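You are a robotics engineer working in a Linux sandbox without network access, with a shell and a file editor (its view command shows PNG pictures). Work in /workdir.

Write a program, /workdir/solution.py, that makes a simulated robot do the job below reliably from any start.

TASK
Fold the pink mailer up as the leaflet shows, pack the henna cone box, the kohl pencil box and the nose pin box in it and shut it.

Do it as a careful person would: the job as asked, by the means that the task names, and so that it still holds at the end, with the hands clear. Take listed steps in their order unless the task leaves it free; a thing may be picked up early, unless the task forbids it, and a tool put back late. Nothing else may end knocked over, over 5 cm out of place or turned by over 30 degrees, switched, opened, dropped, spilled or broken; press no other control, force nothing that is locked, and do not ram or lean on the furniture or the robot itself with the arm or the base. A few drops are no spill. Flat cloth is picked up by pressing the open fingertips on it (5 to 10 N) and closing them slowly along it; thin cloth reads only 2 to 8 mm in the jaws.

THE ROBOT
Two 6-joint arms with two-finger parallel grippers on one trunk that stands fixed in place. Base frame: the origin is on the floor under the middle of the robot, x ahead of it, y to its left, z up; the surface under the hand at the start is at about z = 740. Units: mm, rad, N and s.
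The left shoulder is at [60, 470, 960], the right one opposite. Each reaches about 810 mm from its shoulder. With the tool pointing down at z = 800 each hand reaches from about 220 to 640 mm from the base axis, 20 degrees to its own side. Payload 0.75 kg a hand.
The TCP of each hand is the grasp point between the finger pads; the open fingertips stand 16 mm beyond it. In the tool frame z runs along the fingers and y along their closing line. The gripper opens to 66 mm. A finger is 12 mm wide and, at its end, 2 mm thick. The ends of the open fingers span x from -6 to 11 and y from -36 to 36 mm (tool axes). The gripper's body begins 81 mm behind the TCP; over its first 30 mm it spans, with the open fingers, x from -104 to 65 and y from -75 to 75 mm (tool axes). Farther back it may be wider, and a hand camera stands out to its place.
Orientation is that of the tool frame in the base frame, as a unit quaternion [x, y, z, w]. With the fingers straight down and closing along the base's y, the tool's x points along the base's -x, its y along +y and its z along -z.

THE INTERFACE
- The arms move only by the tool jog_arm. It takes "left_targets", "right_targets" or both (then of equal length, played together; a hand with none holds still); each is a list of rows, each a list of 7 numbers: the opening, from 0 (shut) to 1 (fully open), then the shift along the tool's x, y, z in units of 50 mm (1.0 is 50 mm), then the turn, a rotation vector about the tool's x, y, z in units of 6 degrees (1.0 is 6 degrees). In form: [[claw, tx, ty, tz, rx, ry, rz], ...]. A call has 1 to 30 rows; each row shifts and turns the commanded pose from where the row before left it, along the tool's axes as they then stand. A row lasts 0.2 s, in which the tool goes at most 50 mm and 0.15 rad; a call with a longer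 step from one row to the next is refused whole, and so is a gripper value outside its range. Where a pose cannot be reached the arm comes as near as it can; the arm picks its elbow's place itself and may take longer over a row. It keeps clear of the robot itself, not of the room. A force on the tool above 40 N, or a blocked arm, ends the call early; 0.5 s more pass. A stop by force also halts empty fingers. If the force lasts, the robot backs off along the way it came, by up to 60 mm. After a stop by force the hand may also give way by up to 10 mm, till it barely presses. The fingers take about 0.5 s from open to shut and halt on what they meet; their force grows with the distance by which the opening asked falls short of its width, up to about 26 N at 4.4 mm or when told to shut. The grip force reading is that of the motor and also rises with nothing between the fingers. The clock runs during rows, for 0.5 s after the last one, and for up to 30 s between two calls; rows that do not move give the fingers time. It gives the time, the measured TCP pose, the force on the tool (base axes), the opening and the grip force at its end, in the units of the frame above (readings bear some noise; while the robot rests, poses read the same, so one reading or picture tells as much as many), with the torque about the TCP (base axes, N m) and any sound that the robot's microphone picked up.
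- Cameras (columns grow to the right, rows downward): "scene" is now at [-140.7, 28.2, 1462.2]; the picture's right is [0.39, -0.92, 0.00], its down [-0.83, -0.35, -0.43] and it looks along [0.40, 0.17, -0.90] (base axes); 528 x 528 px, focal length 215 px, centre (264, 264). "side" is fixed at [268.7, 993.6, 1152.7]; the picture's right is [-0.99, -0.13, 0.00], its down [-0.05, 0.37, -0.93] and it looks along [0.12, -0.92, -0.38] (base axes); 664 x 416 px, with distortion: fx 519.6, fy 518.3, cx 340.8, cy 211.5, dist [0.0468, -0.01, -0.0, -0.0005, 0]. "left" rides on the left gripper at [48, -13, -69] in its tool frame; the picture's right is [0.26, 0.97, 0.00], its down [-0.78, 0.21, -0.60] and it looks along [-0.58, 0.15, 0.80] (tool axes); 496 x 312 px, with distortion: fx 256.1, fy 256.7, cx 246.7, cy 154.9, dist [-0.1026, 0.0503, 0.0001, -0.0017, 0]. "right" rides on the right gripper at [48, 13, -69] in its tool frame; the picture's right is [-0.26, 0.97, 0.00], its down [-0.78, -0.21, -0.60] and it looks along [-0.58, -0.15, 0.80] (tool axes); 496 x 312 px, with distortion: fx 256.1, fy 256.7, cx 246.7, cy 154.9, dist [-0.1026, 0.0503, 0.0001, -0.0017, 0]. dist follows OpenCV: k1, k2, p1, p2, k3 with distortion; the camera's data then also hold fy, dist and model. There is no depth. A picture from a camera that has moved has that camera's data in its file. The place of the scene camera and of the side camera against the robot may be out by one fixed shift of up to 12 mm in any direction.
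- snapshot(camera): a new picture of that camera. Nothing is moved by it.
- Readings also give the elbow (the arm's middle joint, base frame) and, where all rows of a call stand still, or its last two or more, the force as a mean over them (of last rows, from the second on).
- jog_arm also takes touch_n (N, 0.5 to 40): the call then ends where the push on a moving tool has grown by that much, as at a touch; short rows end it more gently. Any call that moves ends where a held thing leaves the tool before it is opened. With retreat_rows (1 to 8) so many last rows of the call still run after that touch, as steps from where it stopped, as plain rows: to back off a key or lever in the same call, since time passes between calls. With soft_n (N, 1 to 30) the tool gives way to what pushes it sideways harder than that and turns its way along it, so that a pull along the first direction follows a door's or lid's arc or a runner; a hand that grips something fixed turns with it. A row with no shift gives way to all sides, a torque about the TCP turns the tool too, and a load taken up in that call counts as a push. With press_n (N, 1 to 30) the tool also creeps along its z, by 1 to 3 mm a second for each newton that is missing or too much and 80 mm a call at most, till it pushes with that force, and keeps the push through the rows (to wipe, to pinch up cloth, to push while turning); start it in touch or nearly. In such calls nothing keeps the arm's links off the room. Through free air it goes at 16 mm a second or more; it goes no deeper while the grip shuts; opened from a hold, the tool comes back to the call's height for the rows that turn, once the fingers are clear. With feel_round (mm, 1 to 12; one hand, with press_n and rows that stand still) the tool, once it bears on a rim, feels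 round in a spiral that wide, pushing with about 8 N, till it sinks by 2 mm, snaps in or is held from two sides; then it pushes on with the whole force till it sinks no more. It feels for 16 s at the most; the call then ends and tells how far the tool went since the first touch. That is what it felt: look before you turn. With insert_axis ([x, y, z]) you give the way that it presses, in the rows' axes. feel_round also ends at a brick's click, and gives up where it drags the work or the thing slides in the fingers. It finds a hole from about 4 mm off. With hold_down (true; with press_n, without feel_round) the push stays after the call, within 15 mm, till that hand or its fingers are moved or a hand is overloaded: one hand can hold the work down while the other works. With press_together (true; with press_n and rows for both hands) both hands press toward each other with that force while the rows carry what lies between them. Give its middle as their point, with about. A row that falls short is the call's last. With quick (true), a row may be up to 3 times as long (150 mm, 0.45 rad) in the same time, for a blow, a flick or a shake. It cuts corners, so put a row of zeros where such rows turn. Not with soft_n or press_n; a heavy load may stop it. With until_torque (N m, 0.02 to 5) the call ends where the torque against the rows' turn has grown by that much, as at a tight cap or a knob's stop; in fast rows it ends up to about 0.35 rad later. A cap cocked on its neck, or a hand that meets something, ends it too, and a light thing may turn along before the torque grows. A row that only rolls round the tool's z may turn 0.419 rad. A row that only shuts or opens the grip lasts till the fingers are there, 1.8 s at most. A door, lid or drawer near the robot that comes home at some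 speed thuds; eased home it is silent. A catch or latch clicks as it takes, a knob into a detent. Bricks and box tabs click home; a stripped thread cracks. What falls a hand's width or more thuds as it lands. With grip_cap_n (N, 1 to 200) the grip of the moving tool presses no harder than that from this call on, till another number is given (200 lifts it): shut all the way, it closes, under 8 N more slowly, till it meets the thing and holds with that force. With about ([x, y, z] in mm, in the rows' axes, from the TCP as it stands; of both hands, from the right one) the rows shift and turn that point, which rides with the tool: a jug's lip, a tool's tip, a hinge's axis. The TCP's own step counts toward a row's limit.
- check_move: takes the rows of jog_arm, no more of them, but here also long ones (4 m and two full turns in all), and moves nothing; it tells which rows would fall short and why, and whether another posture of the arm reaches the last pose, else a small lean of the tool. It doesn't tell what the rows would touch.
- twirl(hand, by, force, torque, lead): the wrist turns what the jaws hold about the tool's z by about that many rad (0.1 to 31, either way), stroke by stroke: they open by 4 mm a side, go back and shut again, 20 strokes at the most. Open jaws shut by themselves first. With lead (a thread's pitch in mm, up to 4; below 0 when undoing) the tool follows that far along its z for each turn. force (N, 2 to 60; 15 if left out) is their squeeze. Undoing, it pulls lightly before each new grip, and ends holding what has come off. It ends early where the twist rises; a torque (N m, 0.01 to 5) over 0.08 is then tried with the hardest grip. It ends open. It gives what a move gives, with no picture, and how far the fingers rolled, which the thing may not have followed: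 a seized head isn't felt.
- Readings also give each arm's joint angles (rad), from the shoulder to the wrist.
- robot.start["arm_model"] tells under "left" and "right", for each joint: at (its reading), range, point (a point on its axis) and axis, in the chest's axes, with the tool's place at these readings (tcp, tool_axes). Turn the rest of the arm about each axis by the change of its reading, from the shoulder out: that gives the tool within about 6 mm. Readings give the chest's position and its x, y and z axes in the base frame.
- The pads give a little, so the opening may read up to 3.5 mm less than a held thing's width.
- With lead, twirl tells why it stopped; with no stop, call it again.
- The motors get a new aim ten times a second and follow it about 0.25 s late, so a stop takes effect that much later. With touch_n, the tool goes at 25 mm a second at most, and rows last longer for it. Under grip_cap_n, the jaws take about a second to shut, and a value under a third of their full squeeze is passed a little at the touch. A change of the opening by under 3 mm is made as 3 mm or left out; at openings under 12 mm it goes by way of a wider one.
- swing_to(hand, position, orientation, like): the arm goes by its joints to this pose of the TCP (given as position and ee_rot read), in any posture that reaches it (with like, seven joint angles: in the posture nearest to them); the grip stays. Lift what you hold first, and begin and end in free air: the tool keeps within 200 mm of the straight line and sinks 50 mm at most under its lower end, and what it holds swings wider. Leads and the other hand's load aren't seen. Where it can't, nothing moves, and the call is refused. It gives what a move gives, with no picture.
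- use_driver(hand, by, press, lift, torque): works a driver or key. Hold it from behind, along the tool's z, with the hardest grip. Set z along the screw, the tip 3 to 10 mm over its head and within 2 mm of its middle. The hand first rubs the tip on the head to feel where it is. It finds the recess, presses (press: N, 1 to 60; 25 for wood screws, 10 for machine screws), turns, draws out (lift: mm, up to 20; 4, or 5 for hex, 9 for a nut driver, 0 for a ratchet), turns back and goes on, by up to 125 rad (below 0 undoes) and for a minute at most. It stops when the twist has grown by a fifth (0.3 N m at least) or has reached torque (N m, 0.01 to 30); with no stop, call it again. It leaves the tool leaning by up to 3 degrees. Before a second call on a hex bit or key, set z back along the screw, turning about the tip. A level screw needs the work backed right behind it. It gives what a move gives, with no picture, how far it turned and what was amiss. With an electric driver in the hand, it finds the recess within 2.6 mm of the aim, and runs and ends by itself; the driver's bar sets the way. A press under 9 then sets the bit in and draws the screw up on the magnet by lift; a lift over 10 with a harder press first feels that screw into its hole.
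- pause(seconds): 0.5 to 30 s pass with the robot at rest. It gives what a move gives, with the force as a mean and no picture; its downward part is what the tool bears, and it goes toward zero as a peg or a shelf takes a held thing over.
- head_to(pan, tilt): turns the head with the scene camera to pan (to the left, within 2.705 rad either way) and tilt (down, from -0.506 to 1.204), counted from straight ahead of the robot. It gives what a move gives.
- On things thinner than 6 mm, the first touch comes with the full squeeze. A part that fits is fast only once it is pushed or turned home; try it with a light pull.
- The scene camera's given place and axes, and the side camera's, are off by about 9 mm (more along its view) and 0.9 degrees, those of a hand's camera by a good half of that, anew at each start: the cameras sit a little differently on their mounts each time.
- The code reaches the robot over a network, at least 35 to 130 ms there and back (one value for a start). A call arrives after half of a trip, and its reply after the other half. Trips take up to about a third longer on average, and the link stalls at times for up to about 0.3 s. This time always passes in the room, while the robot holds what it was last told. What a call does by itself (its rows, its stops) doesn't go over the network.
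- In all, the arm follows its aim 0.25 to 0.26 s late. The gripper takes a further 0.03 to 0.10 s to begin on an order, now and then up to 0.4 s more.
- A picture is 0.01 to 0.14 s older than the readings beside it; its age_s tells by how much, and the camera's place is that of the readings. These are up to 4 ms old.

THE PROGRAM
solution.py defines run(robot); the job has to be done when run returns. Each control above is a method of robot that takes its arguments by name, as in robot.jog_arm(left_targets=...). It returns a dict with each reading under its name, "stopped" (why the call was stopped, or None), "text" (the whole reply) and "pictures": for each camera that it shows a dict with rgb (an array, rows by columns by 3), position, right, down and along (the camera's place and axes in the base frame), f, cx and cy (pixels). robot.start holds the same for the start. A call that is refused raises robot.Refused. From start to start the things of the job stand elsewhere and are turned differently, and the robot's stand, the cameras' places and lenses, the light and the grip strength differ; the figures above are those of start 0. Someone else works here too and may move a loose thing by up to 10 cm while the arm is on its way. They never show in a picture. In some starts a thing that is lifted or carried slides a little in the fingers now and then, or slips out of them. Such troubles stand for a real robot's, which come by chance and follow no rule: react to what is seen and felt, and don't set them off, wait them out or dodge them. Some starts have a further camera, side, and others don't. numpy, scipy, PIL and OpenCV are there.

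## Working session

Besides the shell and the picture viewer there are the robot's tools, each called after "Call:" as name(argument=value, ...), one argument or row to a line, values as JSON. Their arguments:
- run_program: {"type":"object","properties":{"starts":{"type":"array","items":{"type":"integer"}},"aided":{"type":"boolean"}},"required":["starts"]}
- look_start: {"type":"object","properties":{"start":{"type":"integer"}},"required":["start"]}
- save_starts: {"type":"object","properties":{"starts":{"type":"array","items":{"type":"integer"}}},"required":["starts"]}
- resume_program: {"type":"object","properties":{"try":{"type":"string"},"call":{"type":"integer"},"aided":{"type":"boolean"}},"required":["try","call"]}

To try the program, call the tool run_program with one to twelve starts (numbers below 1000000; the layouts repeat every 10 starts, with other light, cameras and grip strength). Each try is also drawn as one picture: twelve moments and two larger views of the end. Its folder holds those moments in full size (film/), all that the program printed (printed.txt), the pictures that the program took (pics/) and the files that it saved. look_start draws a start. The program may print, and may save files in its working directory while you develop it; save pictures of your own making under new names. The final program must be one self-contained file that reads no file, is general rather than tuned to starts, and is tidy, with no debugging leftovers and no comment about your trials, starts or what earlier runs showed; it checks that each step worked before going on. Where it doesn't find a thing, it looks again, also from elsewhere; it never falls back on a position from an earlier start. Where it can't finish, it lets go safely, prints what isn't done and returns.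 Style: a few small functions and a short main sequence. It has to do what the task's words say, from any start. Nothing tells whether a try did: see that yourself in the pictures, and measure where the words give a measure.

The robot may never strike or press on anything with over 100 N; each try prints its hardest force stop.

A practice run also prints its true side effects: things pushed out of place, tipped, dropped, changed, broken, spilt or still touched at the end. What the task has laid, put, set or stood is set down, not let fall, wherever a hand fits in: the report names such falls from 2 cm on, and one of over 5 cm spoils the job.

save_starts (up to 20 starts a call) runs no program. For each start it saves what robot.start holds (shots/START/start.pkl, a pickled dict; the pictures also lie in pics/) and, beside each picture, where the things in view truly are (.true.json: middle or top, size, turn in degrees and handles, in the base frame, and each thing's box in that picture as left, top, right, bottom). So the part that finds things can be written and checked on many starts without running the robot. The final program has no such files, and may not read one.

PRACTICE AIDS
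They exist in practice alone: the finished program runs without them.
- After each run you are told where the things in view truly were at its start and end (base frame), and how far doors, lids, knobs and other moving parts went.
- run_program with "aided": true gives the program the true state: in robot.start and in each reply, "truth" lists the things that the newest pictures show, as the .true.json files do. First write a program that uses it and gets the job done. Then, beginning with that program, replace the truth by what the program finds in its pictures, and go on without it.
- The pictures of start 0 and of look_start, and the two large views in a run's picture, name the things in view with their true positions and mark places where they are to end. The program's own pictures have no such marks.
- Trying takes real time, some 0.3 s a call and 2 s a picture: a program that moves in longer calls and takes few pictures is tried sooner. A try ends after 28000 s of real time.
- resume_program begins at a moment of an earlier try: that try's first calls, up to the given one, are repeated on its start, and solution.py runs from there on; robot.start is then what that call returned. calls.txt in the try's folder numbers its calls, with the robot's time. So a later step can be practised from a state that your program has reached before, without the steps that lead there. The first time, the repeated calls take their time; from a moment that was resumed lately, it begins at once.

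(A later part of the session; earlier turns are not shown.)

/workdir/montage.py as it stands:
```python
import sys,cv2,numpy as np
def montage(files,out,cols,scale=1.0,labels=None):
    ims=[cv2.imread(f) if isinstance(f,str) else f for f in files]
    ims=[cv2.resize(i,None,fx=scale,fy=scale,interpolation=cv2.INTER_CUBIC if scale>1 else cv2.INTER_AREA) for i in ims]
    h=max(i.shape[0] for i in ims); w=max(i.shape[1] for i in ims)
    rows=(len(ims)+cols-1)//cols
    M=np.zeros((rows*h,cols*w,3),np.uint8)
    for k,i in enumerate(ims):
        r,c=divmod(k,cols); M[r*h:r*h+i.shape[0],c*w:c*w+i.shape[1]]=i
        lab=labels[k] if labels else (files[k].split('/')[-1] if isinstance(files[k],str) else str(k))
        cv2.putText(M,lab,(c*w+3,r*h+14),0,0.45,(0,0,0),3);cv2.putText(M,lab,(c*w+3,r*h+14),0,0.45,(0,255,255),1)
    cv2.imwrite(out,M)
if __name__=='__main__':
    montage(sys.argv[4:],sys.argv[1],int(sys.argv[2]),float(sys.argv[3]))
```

View /workdir/v/side.png

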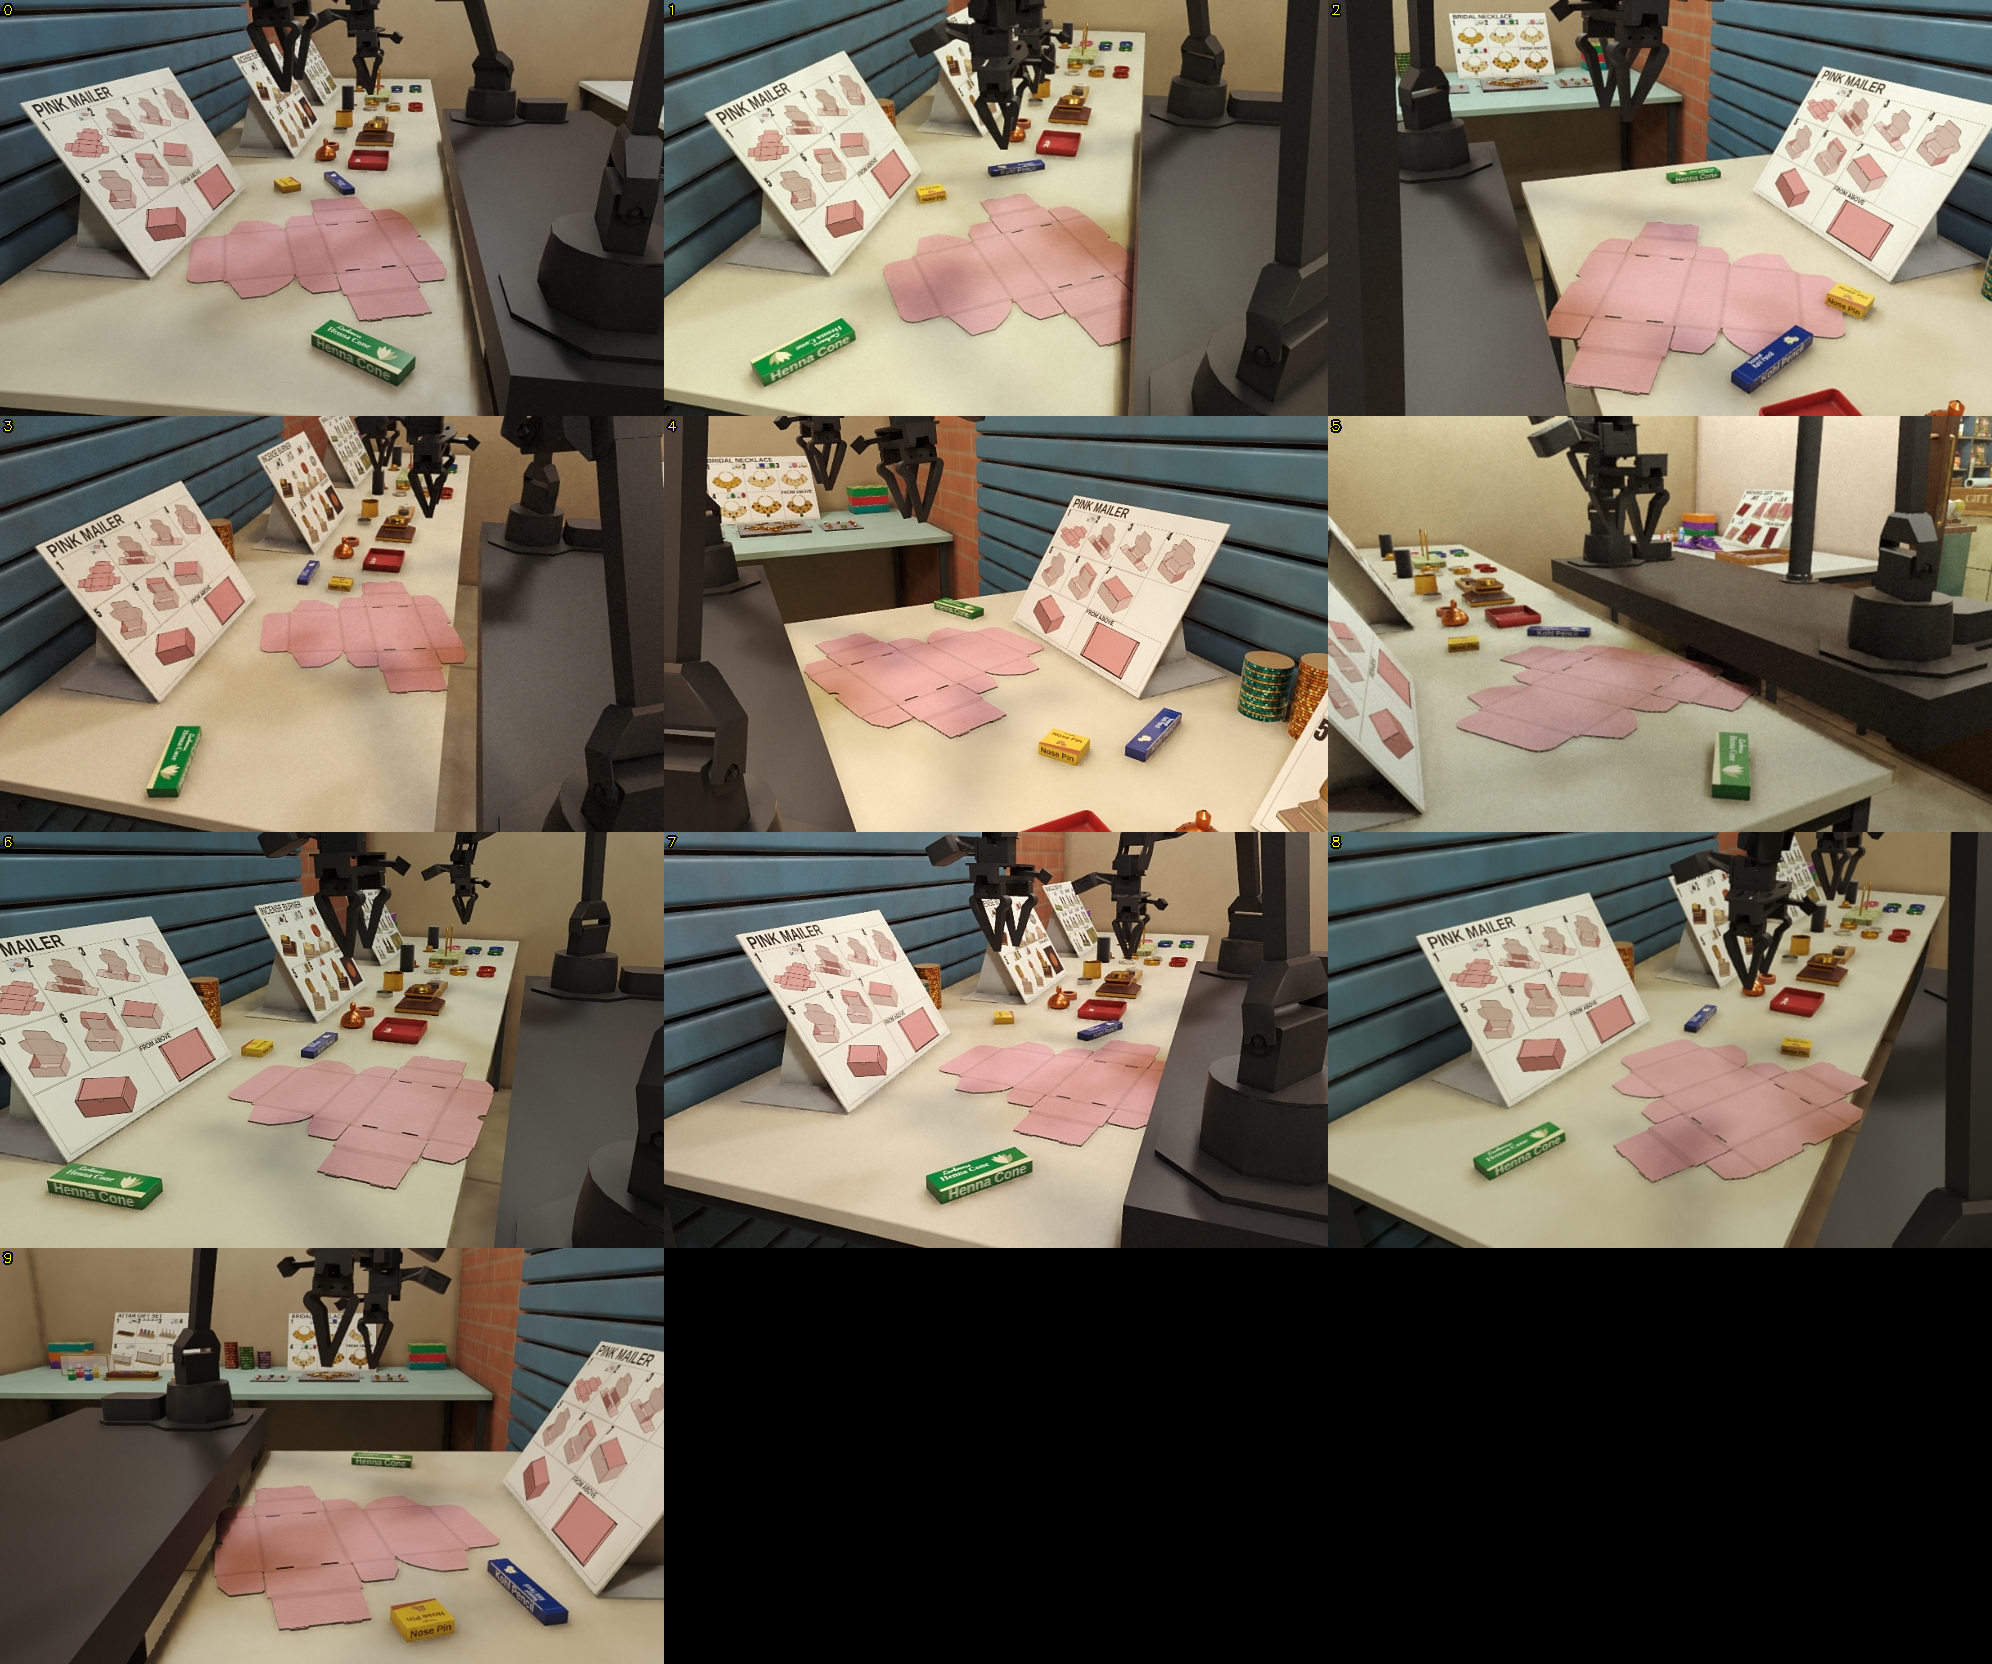

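View /workdir/v/scene.png

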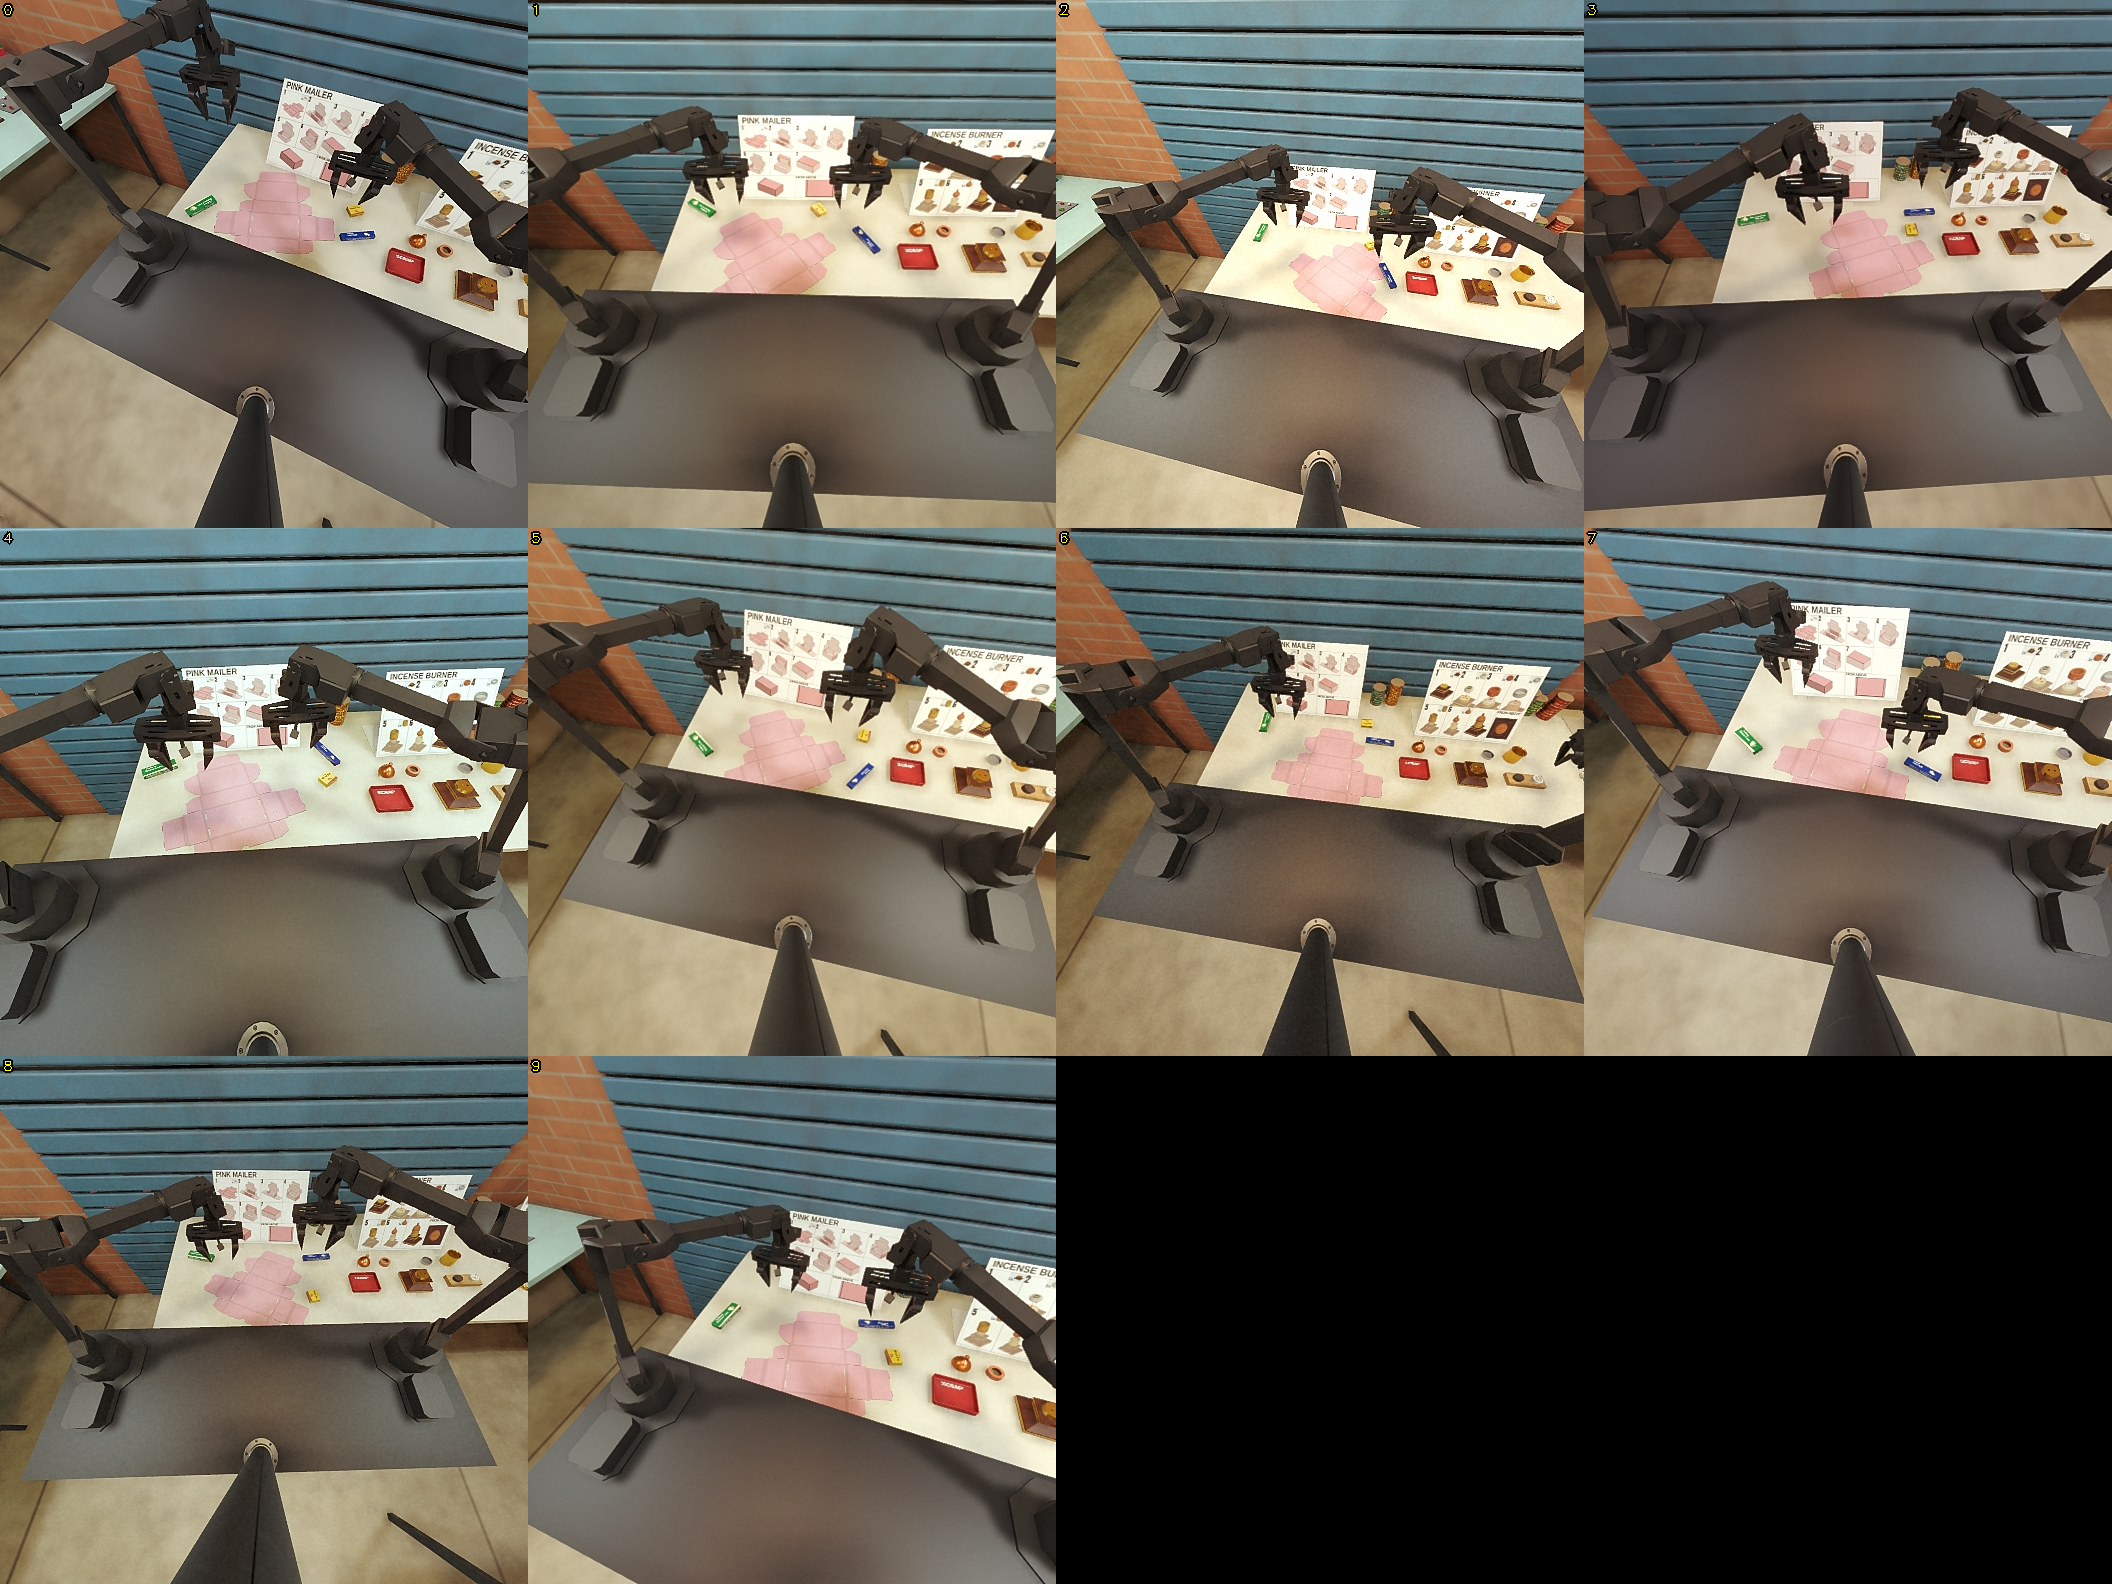

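```bash
cd /workdir; cat > solution.py <<'E'
import numpy as np, os, sys, pickle, time
from scipy.spatial.transform import Rotation as Rot
def pose(r,h): return np.array(r[h+'_position']), Rot.from_quat(r[h+'_ee_rot']).as_matrix()
def rows_between(p0,R0,p1,R1,g,step=30,ang=0.12):
    rv=Rot.from_matrix(R0.T@R1).as_rotvec()
    n=max(1,int(np.ceil(max(np.linalg.norm(p1-p0)/step,np.linalg.norm(rv)/ang))))
    out=[];R=R0
    for i in range(n):
        d=R.T@(p1-p0)/n
        out.append([g,*(d/50),*(rv/n/np.radians(6))]); R=R@Rot.from_rotvec(rv/n).as_matrix()
    return [[float(x) for x in r] for r in out]
DOWN=np.diag([-1.,1,-1])
def run(robot):
    print(os.getcwd(),os.listdir('.'),sys.version,os.path.exists('/workdir/montage.py'))
    print([a for a in dir(robot) if not a.startswith('_')])
    r=robot.start
    print(r['truth'])
    cmd={h:pose(r,h) for h in('left','right')}
    def go(h,p,R,g=1.):
        rows=rows_between(*cmd[h],np.array(p,float),R,g)
        r=robot.jog_arm(**{h+'_targets':rows}); cmd[h]=(np.array(p,float),R)
        q,Q=pose(r,h); print(h,p,np.round(q-p,1),np.degrees(Rot.from_matrix(Q@R.T).as_rotvec()).round(1),r['stopped'],r['clock'],list(r['pictures']))
        return r
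    r=go('right',[350,-250,1000],DOWN)
    print(r['text']); print(r.keys())
    Ry=lambda a:Rot.from_euler('y',a,degrees=True).as_matrix()
    Rz=lambda a:Rot.from_euler('z',a,degrees=True).as_matrix()
    r=go('left',[560,200,960],Rz(-9)@Ry(-15)@DOWN); r=robot.snapshot(camera='left'); print(r['text'],r.keys())
    r=go('left',[640,260,930],Rz(-9)@Ry(-15)@DOWN); robot.snapshot(camera='left')
    r=go('left',[640,130,930],Rz(-9)@Ry(-15)@DOWN); robot.snapshot(camera='left')
    r=go('left',[400,170,1000],Ry(25)@DOWN); robot.snapshot(camera='left')
    r=go('left',[400,170,880],Ry(25)@DOWN); robot.snapshot(camera='left')
    r=go('left',[400,170,880],DOWN,0.); robot.snapshot(camera='left');robot.snapshot(camera='side')
    for i in range(3):
        r=robot.jog_arm(left_targets=[[0,0,0,0,0,0,0]]*2); print(r['left_position'])
    r=go('left',[400,170,800],DOWN,0.); robot.snapshot(camera='left');robot.snapshot(camera='side')
    r=go('left',[400,170,800],Rz(90)@DOWN,1.); robot.snapshot(camera='left');robot.snapshot(camera='side')
    print(r['text'])
E
```

```text
(no output)
```

Call:
run_program(
  starts=[0],
  aided=true,
)

```text
start 0: the program ran to its end; ended at 21 s after 23 calls; force stops 0; side effects: none; picture: runs/002_start0/film.png
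truly, at the start (base frame, mm): pink mailer middle [354.0, 168.0, 741.0], turned -71.0 degrees; henna cone box middle [318.0, 473.0, 749.0], turned 151.0 degrees; pink mailer inside top [357.0, 169.0, 743.0], turned -71.0 degrees; kohl pencil box middle [429.0, -138.0, 748.0], turned -61.0 degrees; nose pin box middle [543.0, -104.0, 749.0], turned -55.0 degrees; pink mailer right inner wall middle [417.0, -21.0, 741.0], turned to 0.0 degrees (shut 90.0, open 0.0); pink mailer right wall top middle [406.0, 12.0, 741.0], turned to 0.0 degrees (shut 90.0, open 0.0); pink mailer right front ear middle [310.0, 27.0, 741.0], turned to -0.0 degrees (shut 90.0, open 0.0); pink mailer right outer wall middle [395.0, 45.0, 741.0], turned to -0.0 degrees (shut 90.0, open 0.0); pink mailer right back ear middle [474.0, 82.0, 741.0], turned to 0.0 degrees (shut 90.0, open 0.0); pink mailer front wall middle [270.0, 140.0, 741.0], turned to 0.0 degrees (shut 90.0, open 0.0); pink mailer left back ear middle [397.0, 310.0, 741.0], turned to 0.0 degrees (shut 90.0, open 0.0); pink mailer left lid wing middle [484.0, 329.0, 741.0], turned to 0.0 degrees (shut 90.0, open 0.0); pink mailer left inner wall middle [290.0, 357.0, 741.0], turned to 0.0 degrees (shut 90.0, open 0.0); pink mailer back wall middle [437.0, 196.0, 741.0], turned to -0.0 degrees (shut 90.0, open 0.0); pink mailer left wall top middle [301.0, 324.0, 741.0], turned to 0.0 degrees (shut 90.0, open 0.0)
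truly, at the end (base frame, mm): pink mailer middle [354.0, 168.0, 741.0], turned -71.0 degrees; henna cone box middle [318.0, 473.0, 749.0], turned 151.0 degrees; pink mailer inside top [357.0, 169.0, 743.0], turned -71.0 degrees; kohl pencil box middle [429.0, -138.0, 748.0], turned -61.0 degrees; nose pin box middle [543.0, -104.0, 749.0], turned -55.0 degrees; pink mailer left back ear middle [397.0, 310.0, 741.0], turned to 0.0 degrees (shut 90.0, open 0.0); pink mailer back wall middle [437.0, 196.0, 741.0], turned to -0.0 degrees (shut 90.0, open 0.0); pink mailer left outer wall middle [312.0, 291.0, 741.0], turned to -0.0 degrees (shut 90.0, open 0.0); pink mailer left lid wing middle [484.0, 329.0, 741.0], turned to 0.0 degrees (shut 90.0, open 0.0); pink mailer left wall top middle [301.0, 324.0, 741.0], turned to 0.0 degrees (shut 90.0, open 0.0); pink mailer lid middle [519.0, 224.0, 741.0], turned to -0.0 degrees (shut 90.0, open 0.0); pink mailer left inner wall middle [290.0, 357.0, 741.0], turned to 0.0 degrees (shut 90.0, open 0.0); pink mailer left front ear middle [233.0, 254.0, 741.0], turned to -0.0 degrees (shut 90.0, open 0.0); pink mailer front wall middle [270.0, 140.0, 741.0], turned to 0.0 degrees (shut 90.0, open 0.0); pink mailer right back ear middle [474.0, 82.0, 741.0], turned to 0.0 degrees (shut 90.0, open 0.0); pink mailer tuck flap middle [597.0, 251.0, 741.0], turned to -0.0 degrees (shut 90.0, open 0.0)
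truly, parts that move: pink mailer right inner wall turns from 90 (shut) to 0 (open) degrees: 0 at the start, 0 to 0 on the way, 0 at the end; pink mailer right wall top turns from 90 (shut) to 0 (open) degrees: 0 at the start, 0 to 0 on the way, 0 at the end; pink mailer right front ear turns from 90 (shut) to 0 (open) degrees: -0 at the start, -0 to -0 on the way, -0 at the end; pink mailer right outer wall turns from 90 (shut) to 0 (open) degrees: -0 at the start, -0 to -0 on the way, -0 at the end; pink mailer right back ear turns from 90 (shut) to 0 (open) degrees: 0 at the start, 0 to 0 on the way, 0 at the end; pink mailer front wall turns from 90 (shut) to 0 (open) degrees: 0 at the start, 0 to 0 on the way, 0 at the end; pink mailer left back ear turns from 90 (shut) to 0 (open) degrees: 0 at the start, 0 to 0 on the way, 0 at the end; pink mailer left lid wing turns from 90 (shut) to 0 (open) degrees: 0 at the start, 0 to 0 on the way, 0 at the end
 1.532, 0.0, 1.595, 0.222]
left_elbow: [125.0, 455.1, 1258.0]
right_position: [350.7, -248.4, 995.4]
right_ee_rot: [-0.001, 1.0, -0.001, -0.006]
right_wrist_force: [2.9, 3.7, 1.3]
right_wrist_torque: [-0.06, 0.04, -0.04]
right_finger_gap: 65.9
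right_grip_force: 0.0
right_joint angles: [0.648, 0.049, 0.0, 1.73, 0.007, 1.375, 0.644]
right_elbow: [119.1, -425.1, 1257.1]
right joints allow a turn about the tool's z of: [2.269, -3.665]
chest position: [0.0, 0.1, 959.7]
chest axes: [[1.0, 0.0, 0.0], [0.0, 1.0, 0.0], [0.0, 0.0, 1.0]]
head pan, tilt: [0.401, 1.124]
dict_keys(['stopped', 'text', 'clock', 'left_position', 'left_ee_rot', 'left_wrist_force', 'left_wrist_torque', 'left_finger_gap', 'left_grip_force', 'left_joint angles', 'left_elbow', 'right_position', 'right_ee_rot', 'right_wrist_force', 'right_wrist_torque', 'right_finger_gap', 'right_grip_force', 'right_joint angles', 'right_elbow', "right joints allow a turn about the tool's z of", 'chest position', 'chest axes', 'head pan, tilt', 'truth', 'pictures'])
left [560, 200, 960] [-1.9  2.6  2.1] [0.3 0.3 0. ] None 4.6 []
taken dict_keys(['stopped', 'text', 'taken', 'truth', 'pictures'])
left [640, 260, 930] [-1.6 -0.6  2.4] [0.3 0.1 0. ] None 6.1 []
left [640, 130, 930] [ 0.1 86.5  1.1] [ 0.  -0.1 -0. ] None 7.3 []
left [400, 170, 1000] [  2.9  85.8 -11.6] [0.5 0.4 0. ] None 9.8 []
left [400, 170, 880] [ 2.1 84.7  7. ] [-0.2 -0.9  0.2] None 11.3 []
left [400, 170, 880] [-0.3 86.6 -9.3] [0.6 1.1 0.2] None 12.9 []
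[399.2, 256.6, 870.9]
[399.2, 256.6, 870.9]
[399.2, 256.6, 870.9]
left [400, 170, 800] [ 3.  83.8  7.7] [-0.5 -0.8  0. ] None 17.2 []
left [400, 170, 800] [ 1.3 84.9  3.5] [-0.2 -0.5 -0.4] None 20.7 []
clock: 20.7
left_position: [401.3, 254.9, 803.5]
left_ee_rot: [-0.705, 0.71, -0.004, 0.002]
left_wrist_force: [-0.1, 0.5, 1.1]
left_wrist_torque: [0.05, 0.01, 0.03]
left_finger_gap: 65.9
left_grip_force: 0.1
left_joint angles: [0.564, 0.436, 0.0, 1.88, -0.002, 0.815, 2.128]
left_elbow: [213.2, 373.1, 1207.1]
right_position: [350.4, -249.4, 995.3]
right_ee_rot: [-0.001, 1.0, -0.001, -0.006]
right_wrist_force: [4.3, 2.5, 0.9]
right_wrist_torque: [-0.1, 0.07, 0.0]
right_finger_gap: 65.9
right_grip_force: 0.1
right_joint angles: [0.646, 0.045, 0.0, 1.733, 0.007, 1.375, 0.642]
right_elbow: [119.2, -426.1, 1257.0]
left joints allow a turn about the tool's z of: [5.061, -0.873]
chest position: [0.0, 0.1, 959.7]
chest axes: [[1.0, 0.0, 0.0], [0.0, 1.0, 0.0], [0.0, 0.0, 1.0]]
head pan, tilt: [0.401, 1.124]
```

```bash
cd /workdir; ls runs/002_start0 runs/002_start0/*/; head -c 1200 runs/002_start0/printed.txt; echo; cat runs/002_start0/calls.txt | cut -c1-200 | head -30; python3 montage.py v/a.png 3 1.3 runs/002_start0/pics/*left.png
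```

```text
runs/002_start0:
calls.txt
film
film.png
pics
printed.txt
solution.py

runs/002_start0/film/:
00_0s.png
01_0s.png
02_6s.png
03_6s.png
04_6s.png
05_11s.png
06_11s.png
07_17s.png
08_17s.png
09_17s.png
10_21s.png
11_21s.png

runs/002_start0/pics/:
000_left.json
000_left.png
000_right.json
000_right.png
000_scene.json
000_scene.png
000_side.json
000_side.png
003_left.json
003_left.png
006_left.json
006_left.png
008_left.json
008_left.png
010_left.json
010_left.png
013_left.json
013_left.png
015_left.json
015_left.png
016_side.json
016_side.png
022_left.json
022_left.png
023_side.json
023_side.png
025_left.json
025_left.png
026_side.json
026_side.png
/workdir/runs/002_start0 ['.link', 'solution.py', 'printed.txt', 'pics'] 3.13.15 (main, Aug  5 2026, 12:25:43) [GCC 15.3.0] True
['Refused', 'start']
[{'name': 'pink mailer', 'centre': [354.0, 168.0, 741.0], 'size': [196.0, 113.0, 3.0], 'yaw': -71.0, 'tilt': 0, 'foot_top_z': [740.0, 743.0]}, {'name': 'henna cone box', 'centre': [318.0, 473.0, 749.0], 'size': [125.0, 40.0, 18.0], 'yaw': 151.0, 'tilt': 0, 'foot_top_z': [740.0, 758.0]}, {'name': 'pink mailer inside', 'top': [357.0, 169.0, 743.0], 'size': [152.0, 86.0], 'yaw': -71.0}, {'name': 'kohl pencil box', 'centre': [429.0, -138.0, 748.0], 'size': [130.0, 28.0, 16.0], 'yaw': -61.0, 'tilt': 0, 'foot_top_z': [740.0, 756.0]}, {'name': 'nose pin box', 'centre': [543.0, -104.0, 749.0], 'size': [55.0, 45.0, 18.0], 'yaw': -55.0, 'tilt': 0, 'foot_top_z': [740.0, 758.0]}, {'name': 'pink mailer right inner wall', 'centre': [417.0, -21.0, 741.0], 'handles': [[425.0, -43.0, 741.0]], 'moves': 'turns', 'axis': [-0.95, -0.32, 0.0], 'pivot': [407.0, 9.0, 741.0], 'now': 0.0, 'shut_open': [90.0, 0.0]}, {'name': 'pink mailer right wall top', 'centre': [406.0, 12.0, 741.0], 'moves': 'turns',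 'axis': [-0.95, -0.32, 0.0], 'pivot': [405.0, 15.0, 741.0]
1 2.2 s jog_arm
2 4.6 s jog_arm
3 4.7 s snapshot
4 6.1 s jog_arm
5 6.1 s snapshot
6 7.3 s jog_arm
7 7.3 s snapshot
8 9.8 s jog_arm
9 9.9 s snapshot
10 11.3 s jog_arm
11 11.4 s snapshot
12 12.9 s jog_arm
13 13.0 s snapshot
14 13.0 s snapshot
15 14.0 s jog_arm
16 15.0 s jog_arm
17 16.0 s jog_arm
18 17.2 s jog_arm
19 17.3 s snapshot
20 17.4 s snapshot
21 20.7 s jog_arm
22 20.8 s snapshot
23 20.9 s snapshot
```

View /workdir/v/a.png

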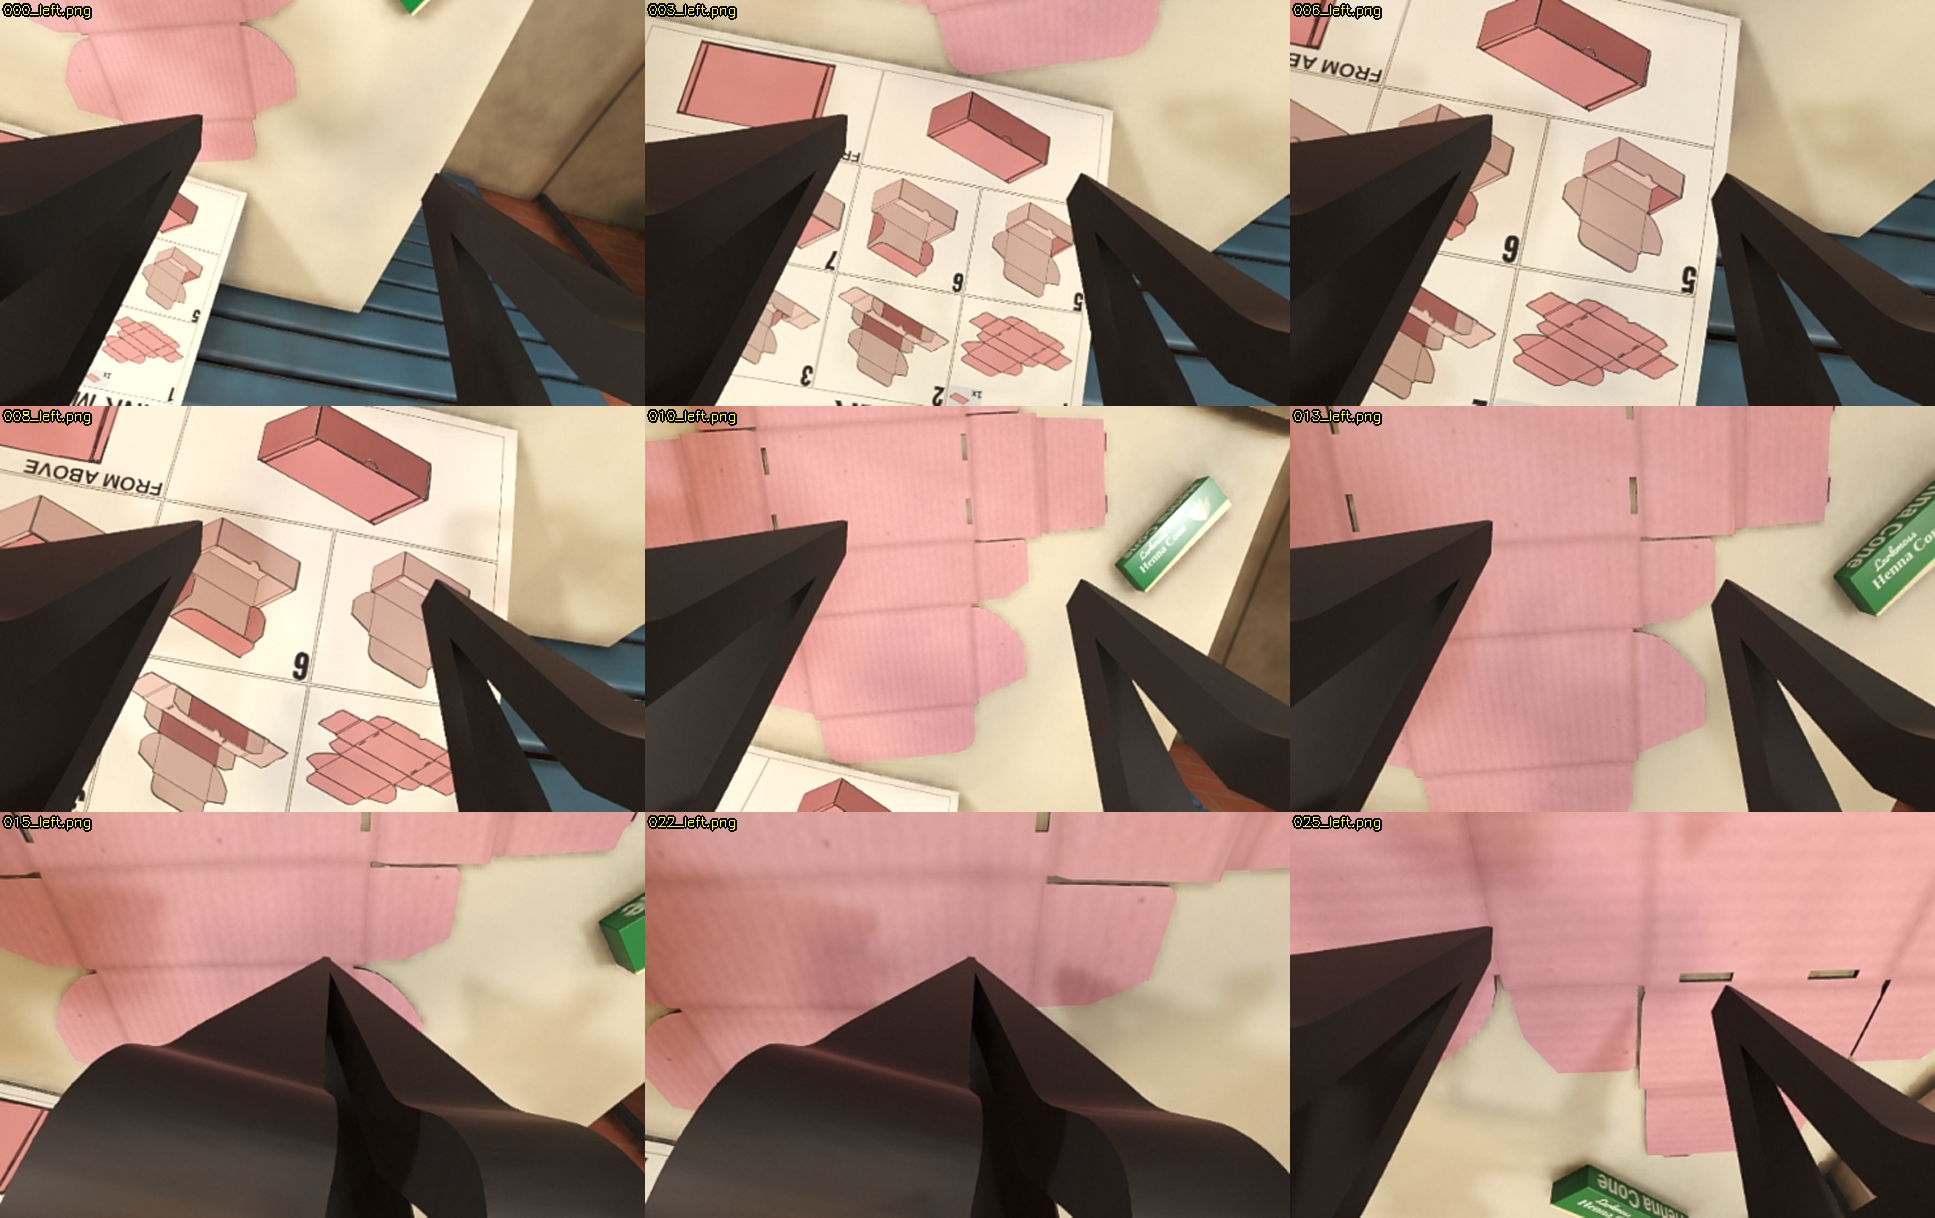

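```bash
cd /workdir; python3 -m pip list 2>/dev/null | head -30; which gcc g++; cat > lib0.py <<'E'
import numpy as np, pickle, cv2
from scipy.spatial.transform import Rotation as Rot
np.set_printoptions(precision=2,suppress=True,linewidth=200)
def pose(r,h): return np.array(r[h+'_position']), Rot.from_quat(r[h+'_ee_rot']).as_matrix()
def rows_between(p0,R0,p1,R1,g,step=30,ang=0.12):
    rv=Rot.from_matrix(R0.T@R1).as_rotvec()
    n=max(1,int(np.ceil(max(np.linalg.norm(p1-p0)/step,np.linalg.norm(rv)/ang))))
    out=[];R=R0
    for i in range(n):
        d=R.T@(p1-p0)/n
        out.append([g,*(d/50),*(rv/n/np.radians(6))]); R=R@Rot.from_rotvec(rv/n).as_matrix()
    return [[float(x) for x in r] for r in out]
DOWN=np.diag([-1.,1,-1])
Rx=lambda a:Rot.from_euler('x',a,degrees=True).as_matrix()
Ry=lambda a:Rot.from_euler('y',a,degrees=True).as_matrix()
Rz=lambda a:Rot.from_euler('z',a,degrees=True).as_matrix()
E
cat > solution.py <<'E'
import sys; sys.path.insert(0,'/workdir')
from lib0 import *
def run(robot):
    r=robot.start
    cmd={h:pose(r,h) for h in('left','right')}
    LOG=[];last=[r]
    def go(h,p,R,g=1.,step=30,snap=True):
        rows=rows_between(*cmd[h],np.array(p,float),R,g,step)
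        for i in range(0,len(rows),30):
            r=robot.jog_arm(**{h+'_targets':rows[i:i+30]})
        cmd[h]=(np.array(p,float),R); last[0]=r
        t=r['text'].split('clock:')[0]
        if t: print(p,t)
        e=dict(h=h,p=np.array(p,float),R=R,r={k:v for k,v in r.items() if k not in('truth','pictures')})
        if snap: e['pic']=robot.snapshot(camera=h)['pictures'][h]
        LOG.append(e)
        return r
    go('right',[350,-250,1000],DOWN,snap=False)
    print(robot.check_move(left_targets=[[1,0,0,0,0,0,0]])['text'])
    print(robot.check_move(left_targets=[[1,-4,-6,0,0,0,0]])['text'])
    B=Rz(19)
    C=np.array([354,168,0.])
    for u,v,z,tilt in [(0,0,1020,35),(60,0,1020,35),(120,0,960,35),(0,100,900,35),(-60,100,880,35),(100,100,880,35),(180,60,880,35),(-60,0,880,35),(-20,0,850,35),(0,0,900,15),(0,0,900,0),(0,0,800,0),(0,0,850,0),(0,100,850,0),(-60,100,850,0)]:
        go('left',C+B@[u,v,z],B@Ry(tilt)@DOWN)
    for yaw in (-40,40,80):
        go('left',C+B@[0,0,880],Rz(yaw)@B@Ry(15)@DOWN)
    for roll in (-30,-60):
        go('left',C+B@[0,60,880],B@Rx(roll)@DOWN)
    go('left',[350,300,1000],DOWN,snap=False)
    for u,v,z,tilt in [(0,-100,900,25),(60,-100,900,25),(-60,-100,900,25),(0,-100,830,0),(0,-60,900,0)]:
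        go('right',C+B@[u,v,z],B@Ry(tilt)@DOWN)
    # look at the other hand's fingers
    go('right',[350,-150,950],DOWN,snap=False)
    go('right',[350,-130,960],Rz(90)@Ry(-45)@DOWN,snap=False)
    for yaw,g in((0,1),(90,1),(90,0),(0,0)):
        go('left',[350,90,900],Rz(yaw)@DOWN,g,snap=False)
        robot.pause(seconds=1)
        LOG[-1]['other']=robot.snapshot(camera='right')['pictures']['right']
    pickle.dump((robot.start,LOG),open('log.pkl','wb'))
E
```

```text
which: no gcc in (/usr/local/sbin:/usr/local/bin:/usr/sbin:/usr/bin:/sbin:/bin)
which: no g++ in (/usr/local/sbin:/usr/local/bin:/usr/sbin:/usr/bin:/sbin:/bin)
```

Call:
run_program(
  starts=[0],
)

```text
start 0: the program ran to its end; ended at 71 s after 68 calls; force stops 0; side effects: none; picture: runs/003_start0/film.png
truly, at the start (base frame, mm): pink mailer middle [354.0, 168.0, 741.0], turned -71.0 degrees; henna cone box middle [318.0, 473.0, 749.0], turned 151.0 degrees; pink mailer inside top [357.0, 169.0, 743.0], turned -71.0 degrees; kohl pencil box middle [429.0, -138.0, 748.0], turned -61.0 degrees; nose pin box middle [543.0, -104.0, 749.0], turned -55.0 degrees; pink mailer right inner wall middle [417.0, -21.0, 741.0], turned to 0.0 degrees (shut 90.0, open 0.0); pink mailer right wall top middle [406.0, 12.0, 741.0], turned to 0.0 degrees (shut 90.0, open 0.0); pink mailer right front ear middle [310.0, 27.0, 741.0], turned to -0.0 degrees (shut 90.0, open 0.0); pink mailer right outer wall middle [395.0, 45.0, 741.0], turned to -0.0 degrees (shut 90.0, open 0.0); pink mailer right back ear middle [474.0, 82.0, 741.0], turned to 0.0 degrees (shut 90.0, open 0.0); pink mailer front wall middle [270.0, 140.0, 741.0], turned to 0.0 degrees (shut 90.0, open 0.0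); pink mailer left back ear middle [397.0, 310.0, 741.0], turned to 0.0 degrees (shut 90.0, open 0.0); pink mailer left lid wing middle [484.0, 329.0, 741.0], turned to 0.0 degrees (shut 90.0, open 0.0); pink mailer left inner wall middle [290.0, 357.0, 741.0], turned to 0.0 degrees (shut 90.0, open 0.0); pink mailer back wall middle [437.0, 196.0, 741.0], turned to -0.0 degrees (shut 90.0, open 0.0); pink mailer left wall top middle [301.0, 324.0, 741.0], turned to 0.0 degrees (shut 90.0, open 0.0)
truly, at the end (base frame, mm): pink mailer middle [354.0, 168.0, 741.0], turned -71.0 degrees; henna cone box middle [318.0, 473.0, 749.0], turned 151.0 degrees; pink mailer inside top [357.0, 169.0, 743.0], turned -71.0 degrees; kohl pencil box middle [429.0, -138.0, 748.0], turned -61.0 degrees; nose pin box middle [543.0, -104.0, 749.0], turned -55.0 degrees; pink mailer right outer wall middle [395.0, 45.0, 741.0], turned to -0.0 degrees (shut 90.0, open 0.0); pink mailer right front ear middle [310.0, 27.0, 741.0], turned to -0.0 degrees (shut 90.0, open 0.0); pink mailer front wall middle [270.0, 140.0, 741.0], turned to 0.0 degrees (shut 90.0, open 0.0); pink mailer right wall top middle [406.0, 12.0, 741.0], turned to 0.0 degrees (shut 90.0, open 0.0); pink mailer right back ear middle [474.0, 82.0, 741.0], turned to 0.0 degrees (shut 90.0, open 0.0); pink mailer right inner wall middle [417.0, -21.0, 741.0], turned to 0.0 degrees (shut 90.0, open 0.0); pink mailer back wall middle [437.0, 196.0, 741.0], turned to -0.0 degrees (shut 90.0, open 0.0); pink mailer left front ear middle [233.0, 254.0, 741.0], turned to -0.0 degrees (shut 90.0, open 0.0); pink mailer left outer wall middle [312.0, 291.0, 741.0], turned to -0.0 degrees (shut 90.0, open 0.0); pink mailer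 right lid wing middle [554.0, 120.0, 741.0], turned to 0.0 degrees (shut 90.0, open 0.0); pink mailer lid middle [519.0, 224.0, 741.0], turned to -0.0 degrees (shut 90.0, open 0.0)
truly, parts that move: pink mailer right inner wall turns from 90 (shut) to 0 (open) degrees: 0 at the start, 0 to 0 on the way, 0 at the end; pink mailer right wall top turns from 90 (shut) to 0 (open) degrees: 0 at the start, 0 to 0 on the way, 0 at the end; pink mailer right front ear turns from 90 (shut) to 0 (open) degrees: -0 at the start, -0 to -0 on the way, -0 at the end; pink mailer right outer wall turns from 90 (shut) to 0 (open) degrees: -0 at the start, -0 to -0 on the way, -0 at the end; pink mailer right back ear turns from 90 (shut) to 0 (open) degrees: 0 at the start, 0 to 0 on the way, 0 at the end; pink mailer front wall turns from 90 (shut) to 0 (open) degrees: 0 at the start, 0 to 0 on the way, 0 at the end; pink mailer left back ear turns from 90 (shut) to 0 (open) degrees: 0 at the start, 0 to 0 on the way, 0 at the end; pink mailer left lid wing turns from 90 (shut) to 0 (open) degrees: 0 at the start, 0 to 0 on the way, 0 at the end
every row is in reach
left hand would fall short: row 1 (row 1: the arm is stretched; short by 168.0 mm and 0.0 rad; no clear posture reaches the last pose from here)
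```

```bash
cd /workdir; python3 -c "
import cv2,scipy,numpy;print(cv2.__version__,scipy.__version__,numpy.__version__)
import importlib
for m in ['matplotlib','mujoco','numba','skimage','sklearn']:
    print(m, importlib.util.find_spec(m) is not None)
"; python3 - <<'E'
import pickle,cv2,numpy as np
from montage import montage
S,L=pickle.load(open('runs/003_start0/log.pkl','rb'))
im=[e['pic']['rgb'][:,:,::-1] for e in L if 'pic' in e]
montage(im,'v/a.png',5,0.8)
im=[e['other']['rgb'][:,:,::-1] for e in L if 'other' in e]
montage(im,'v/b.png',2,1.5)
E
```

```text
4.12.0 1.16.1 2.3.5
matplotlib False
mujoco True
numba False
skimage False
sklearn False
```

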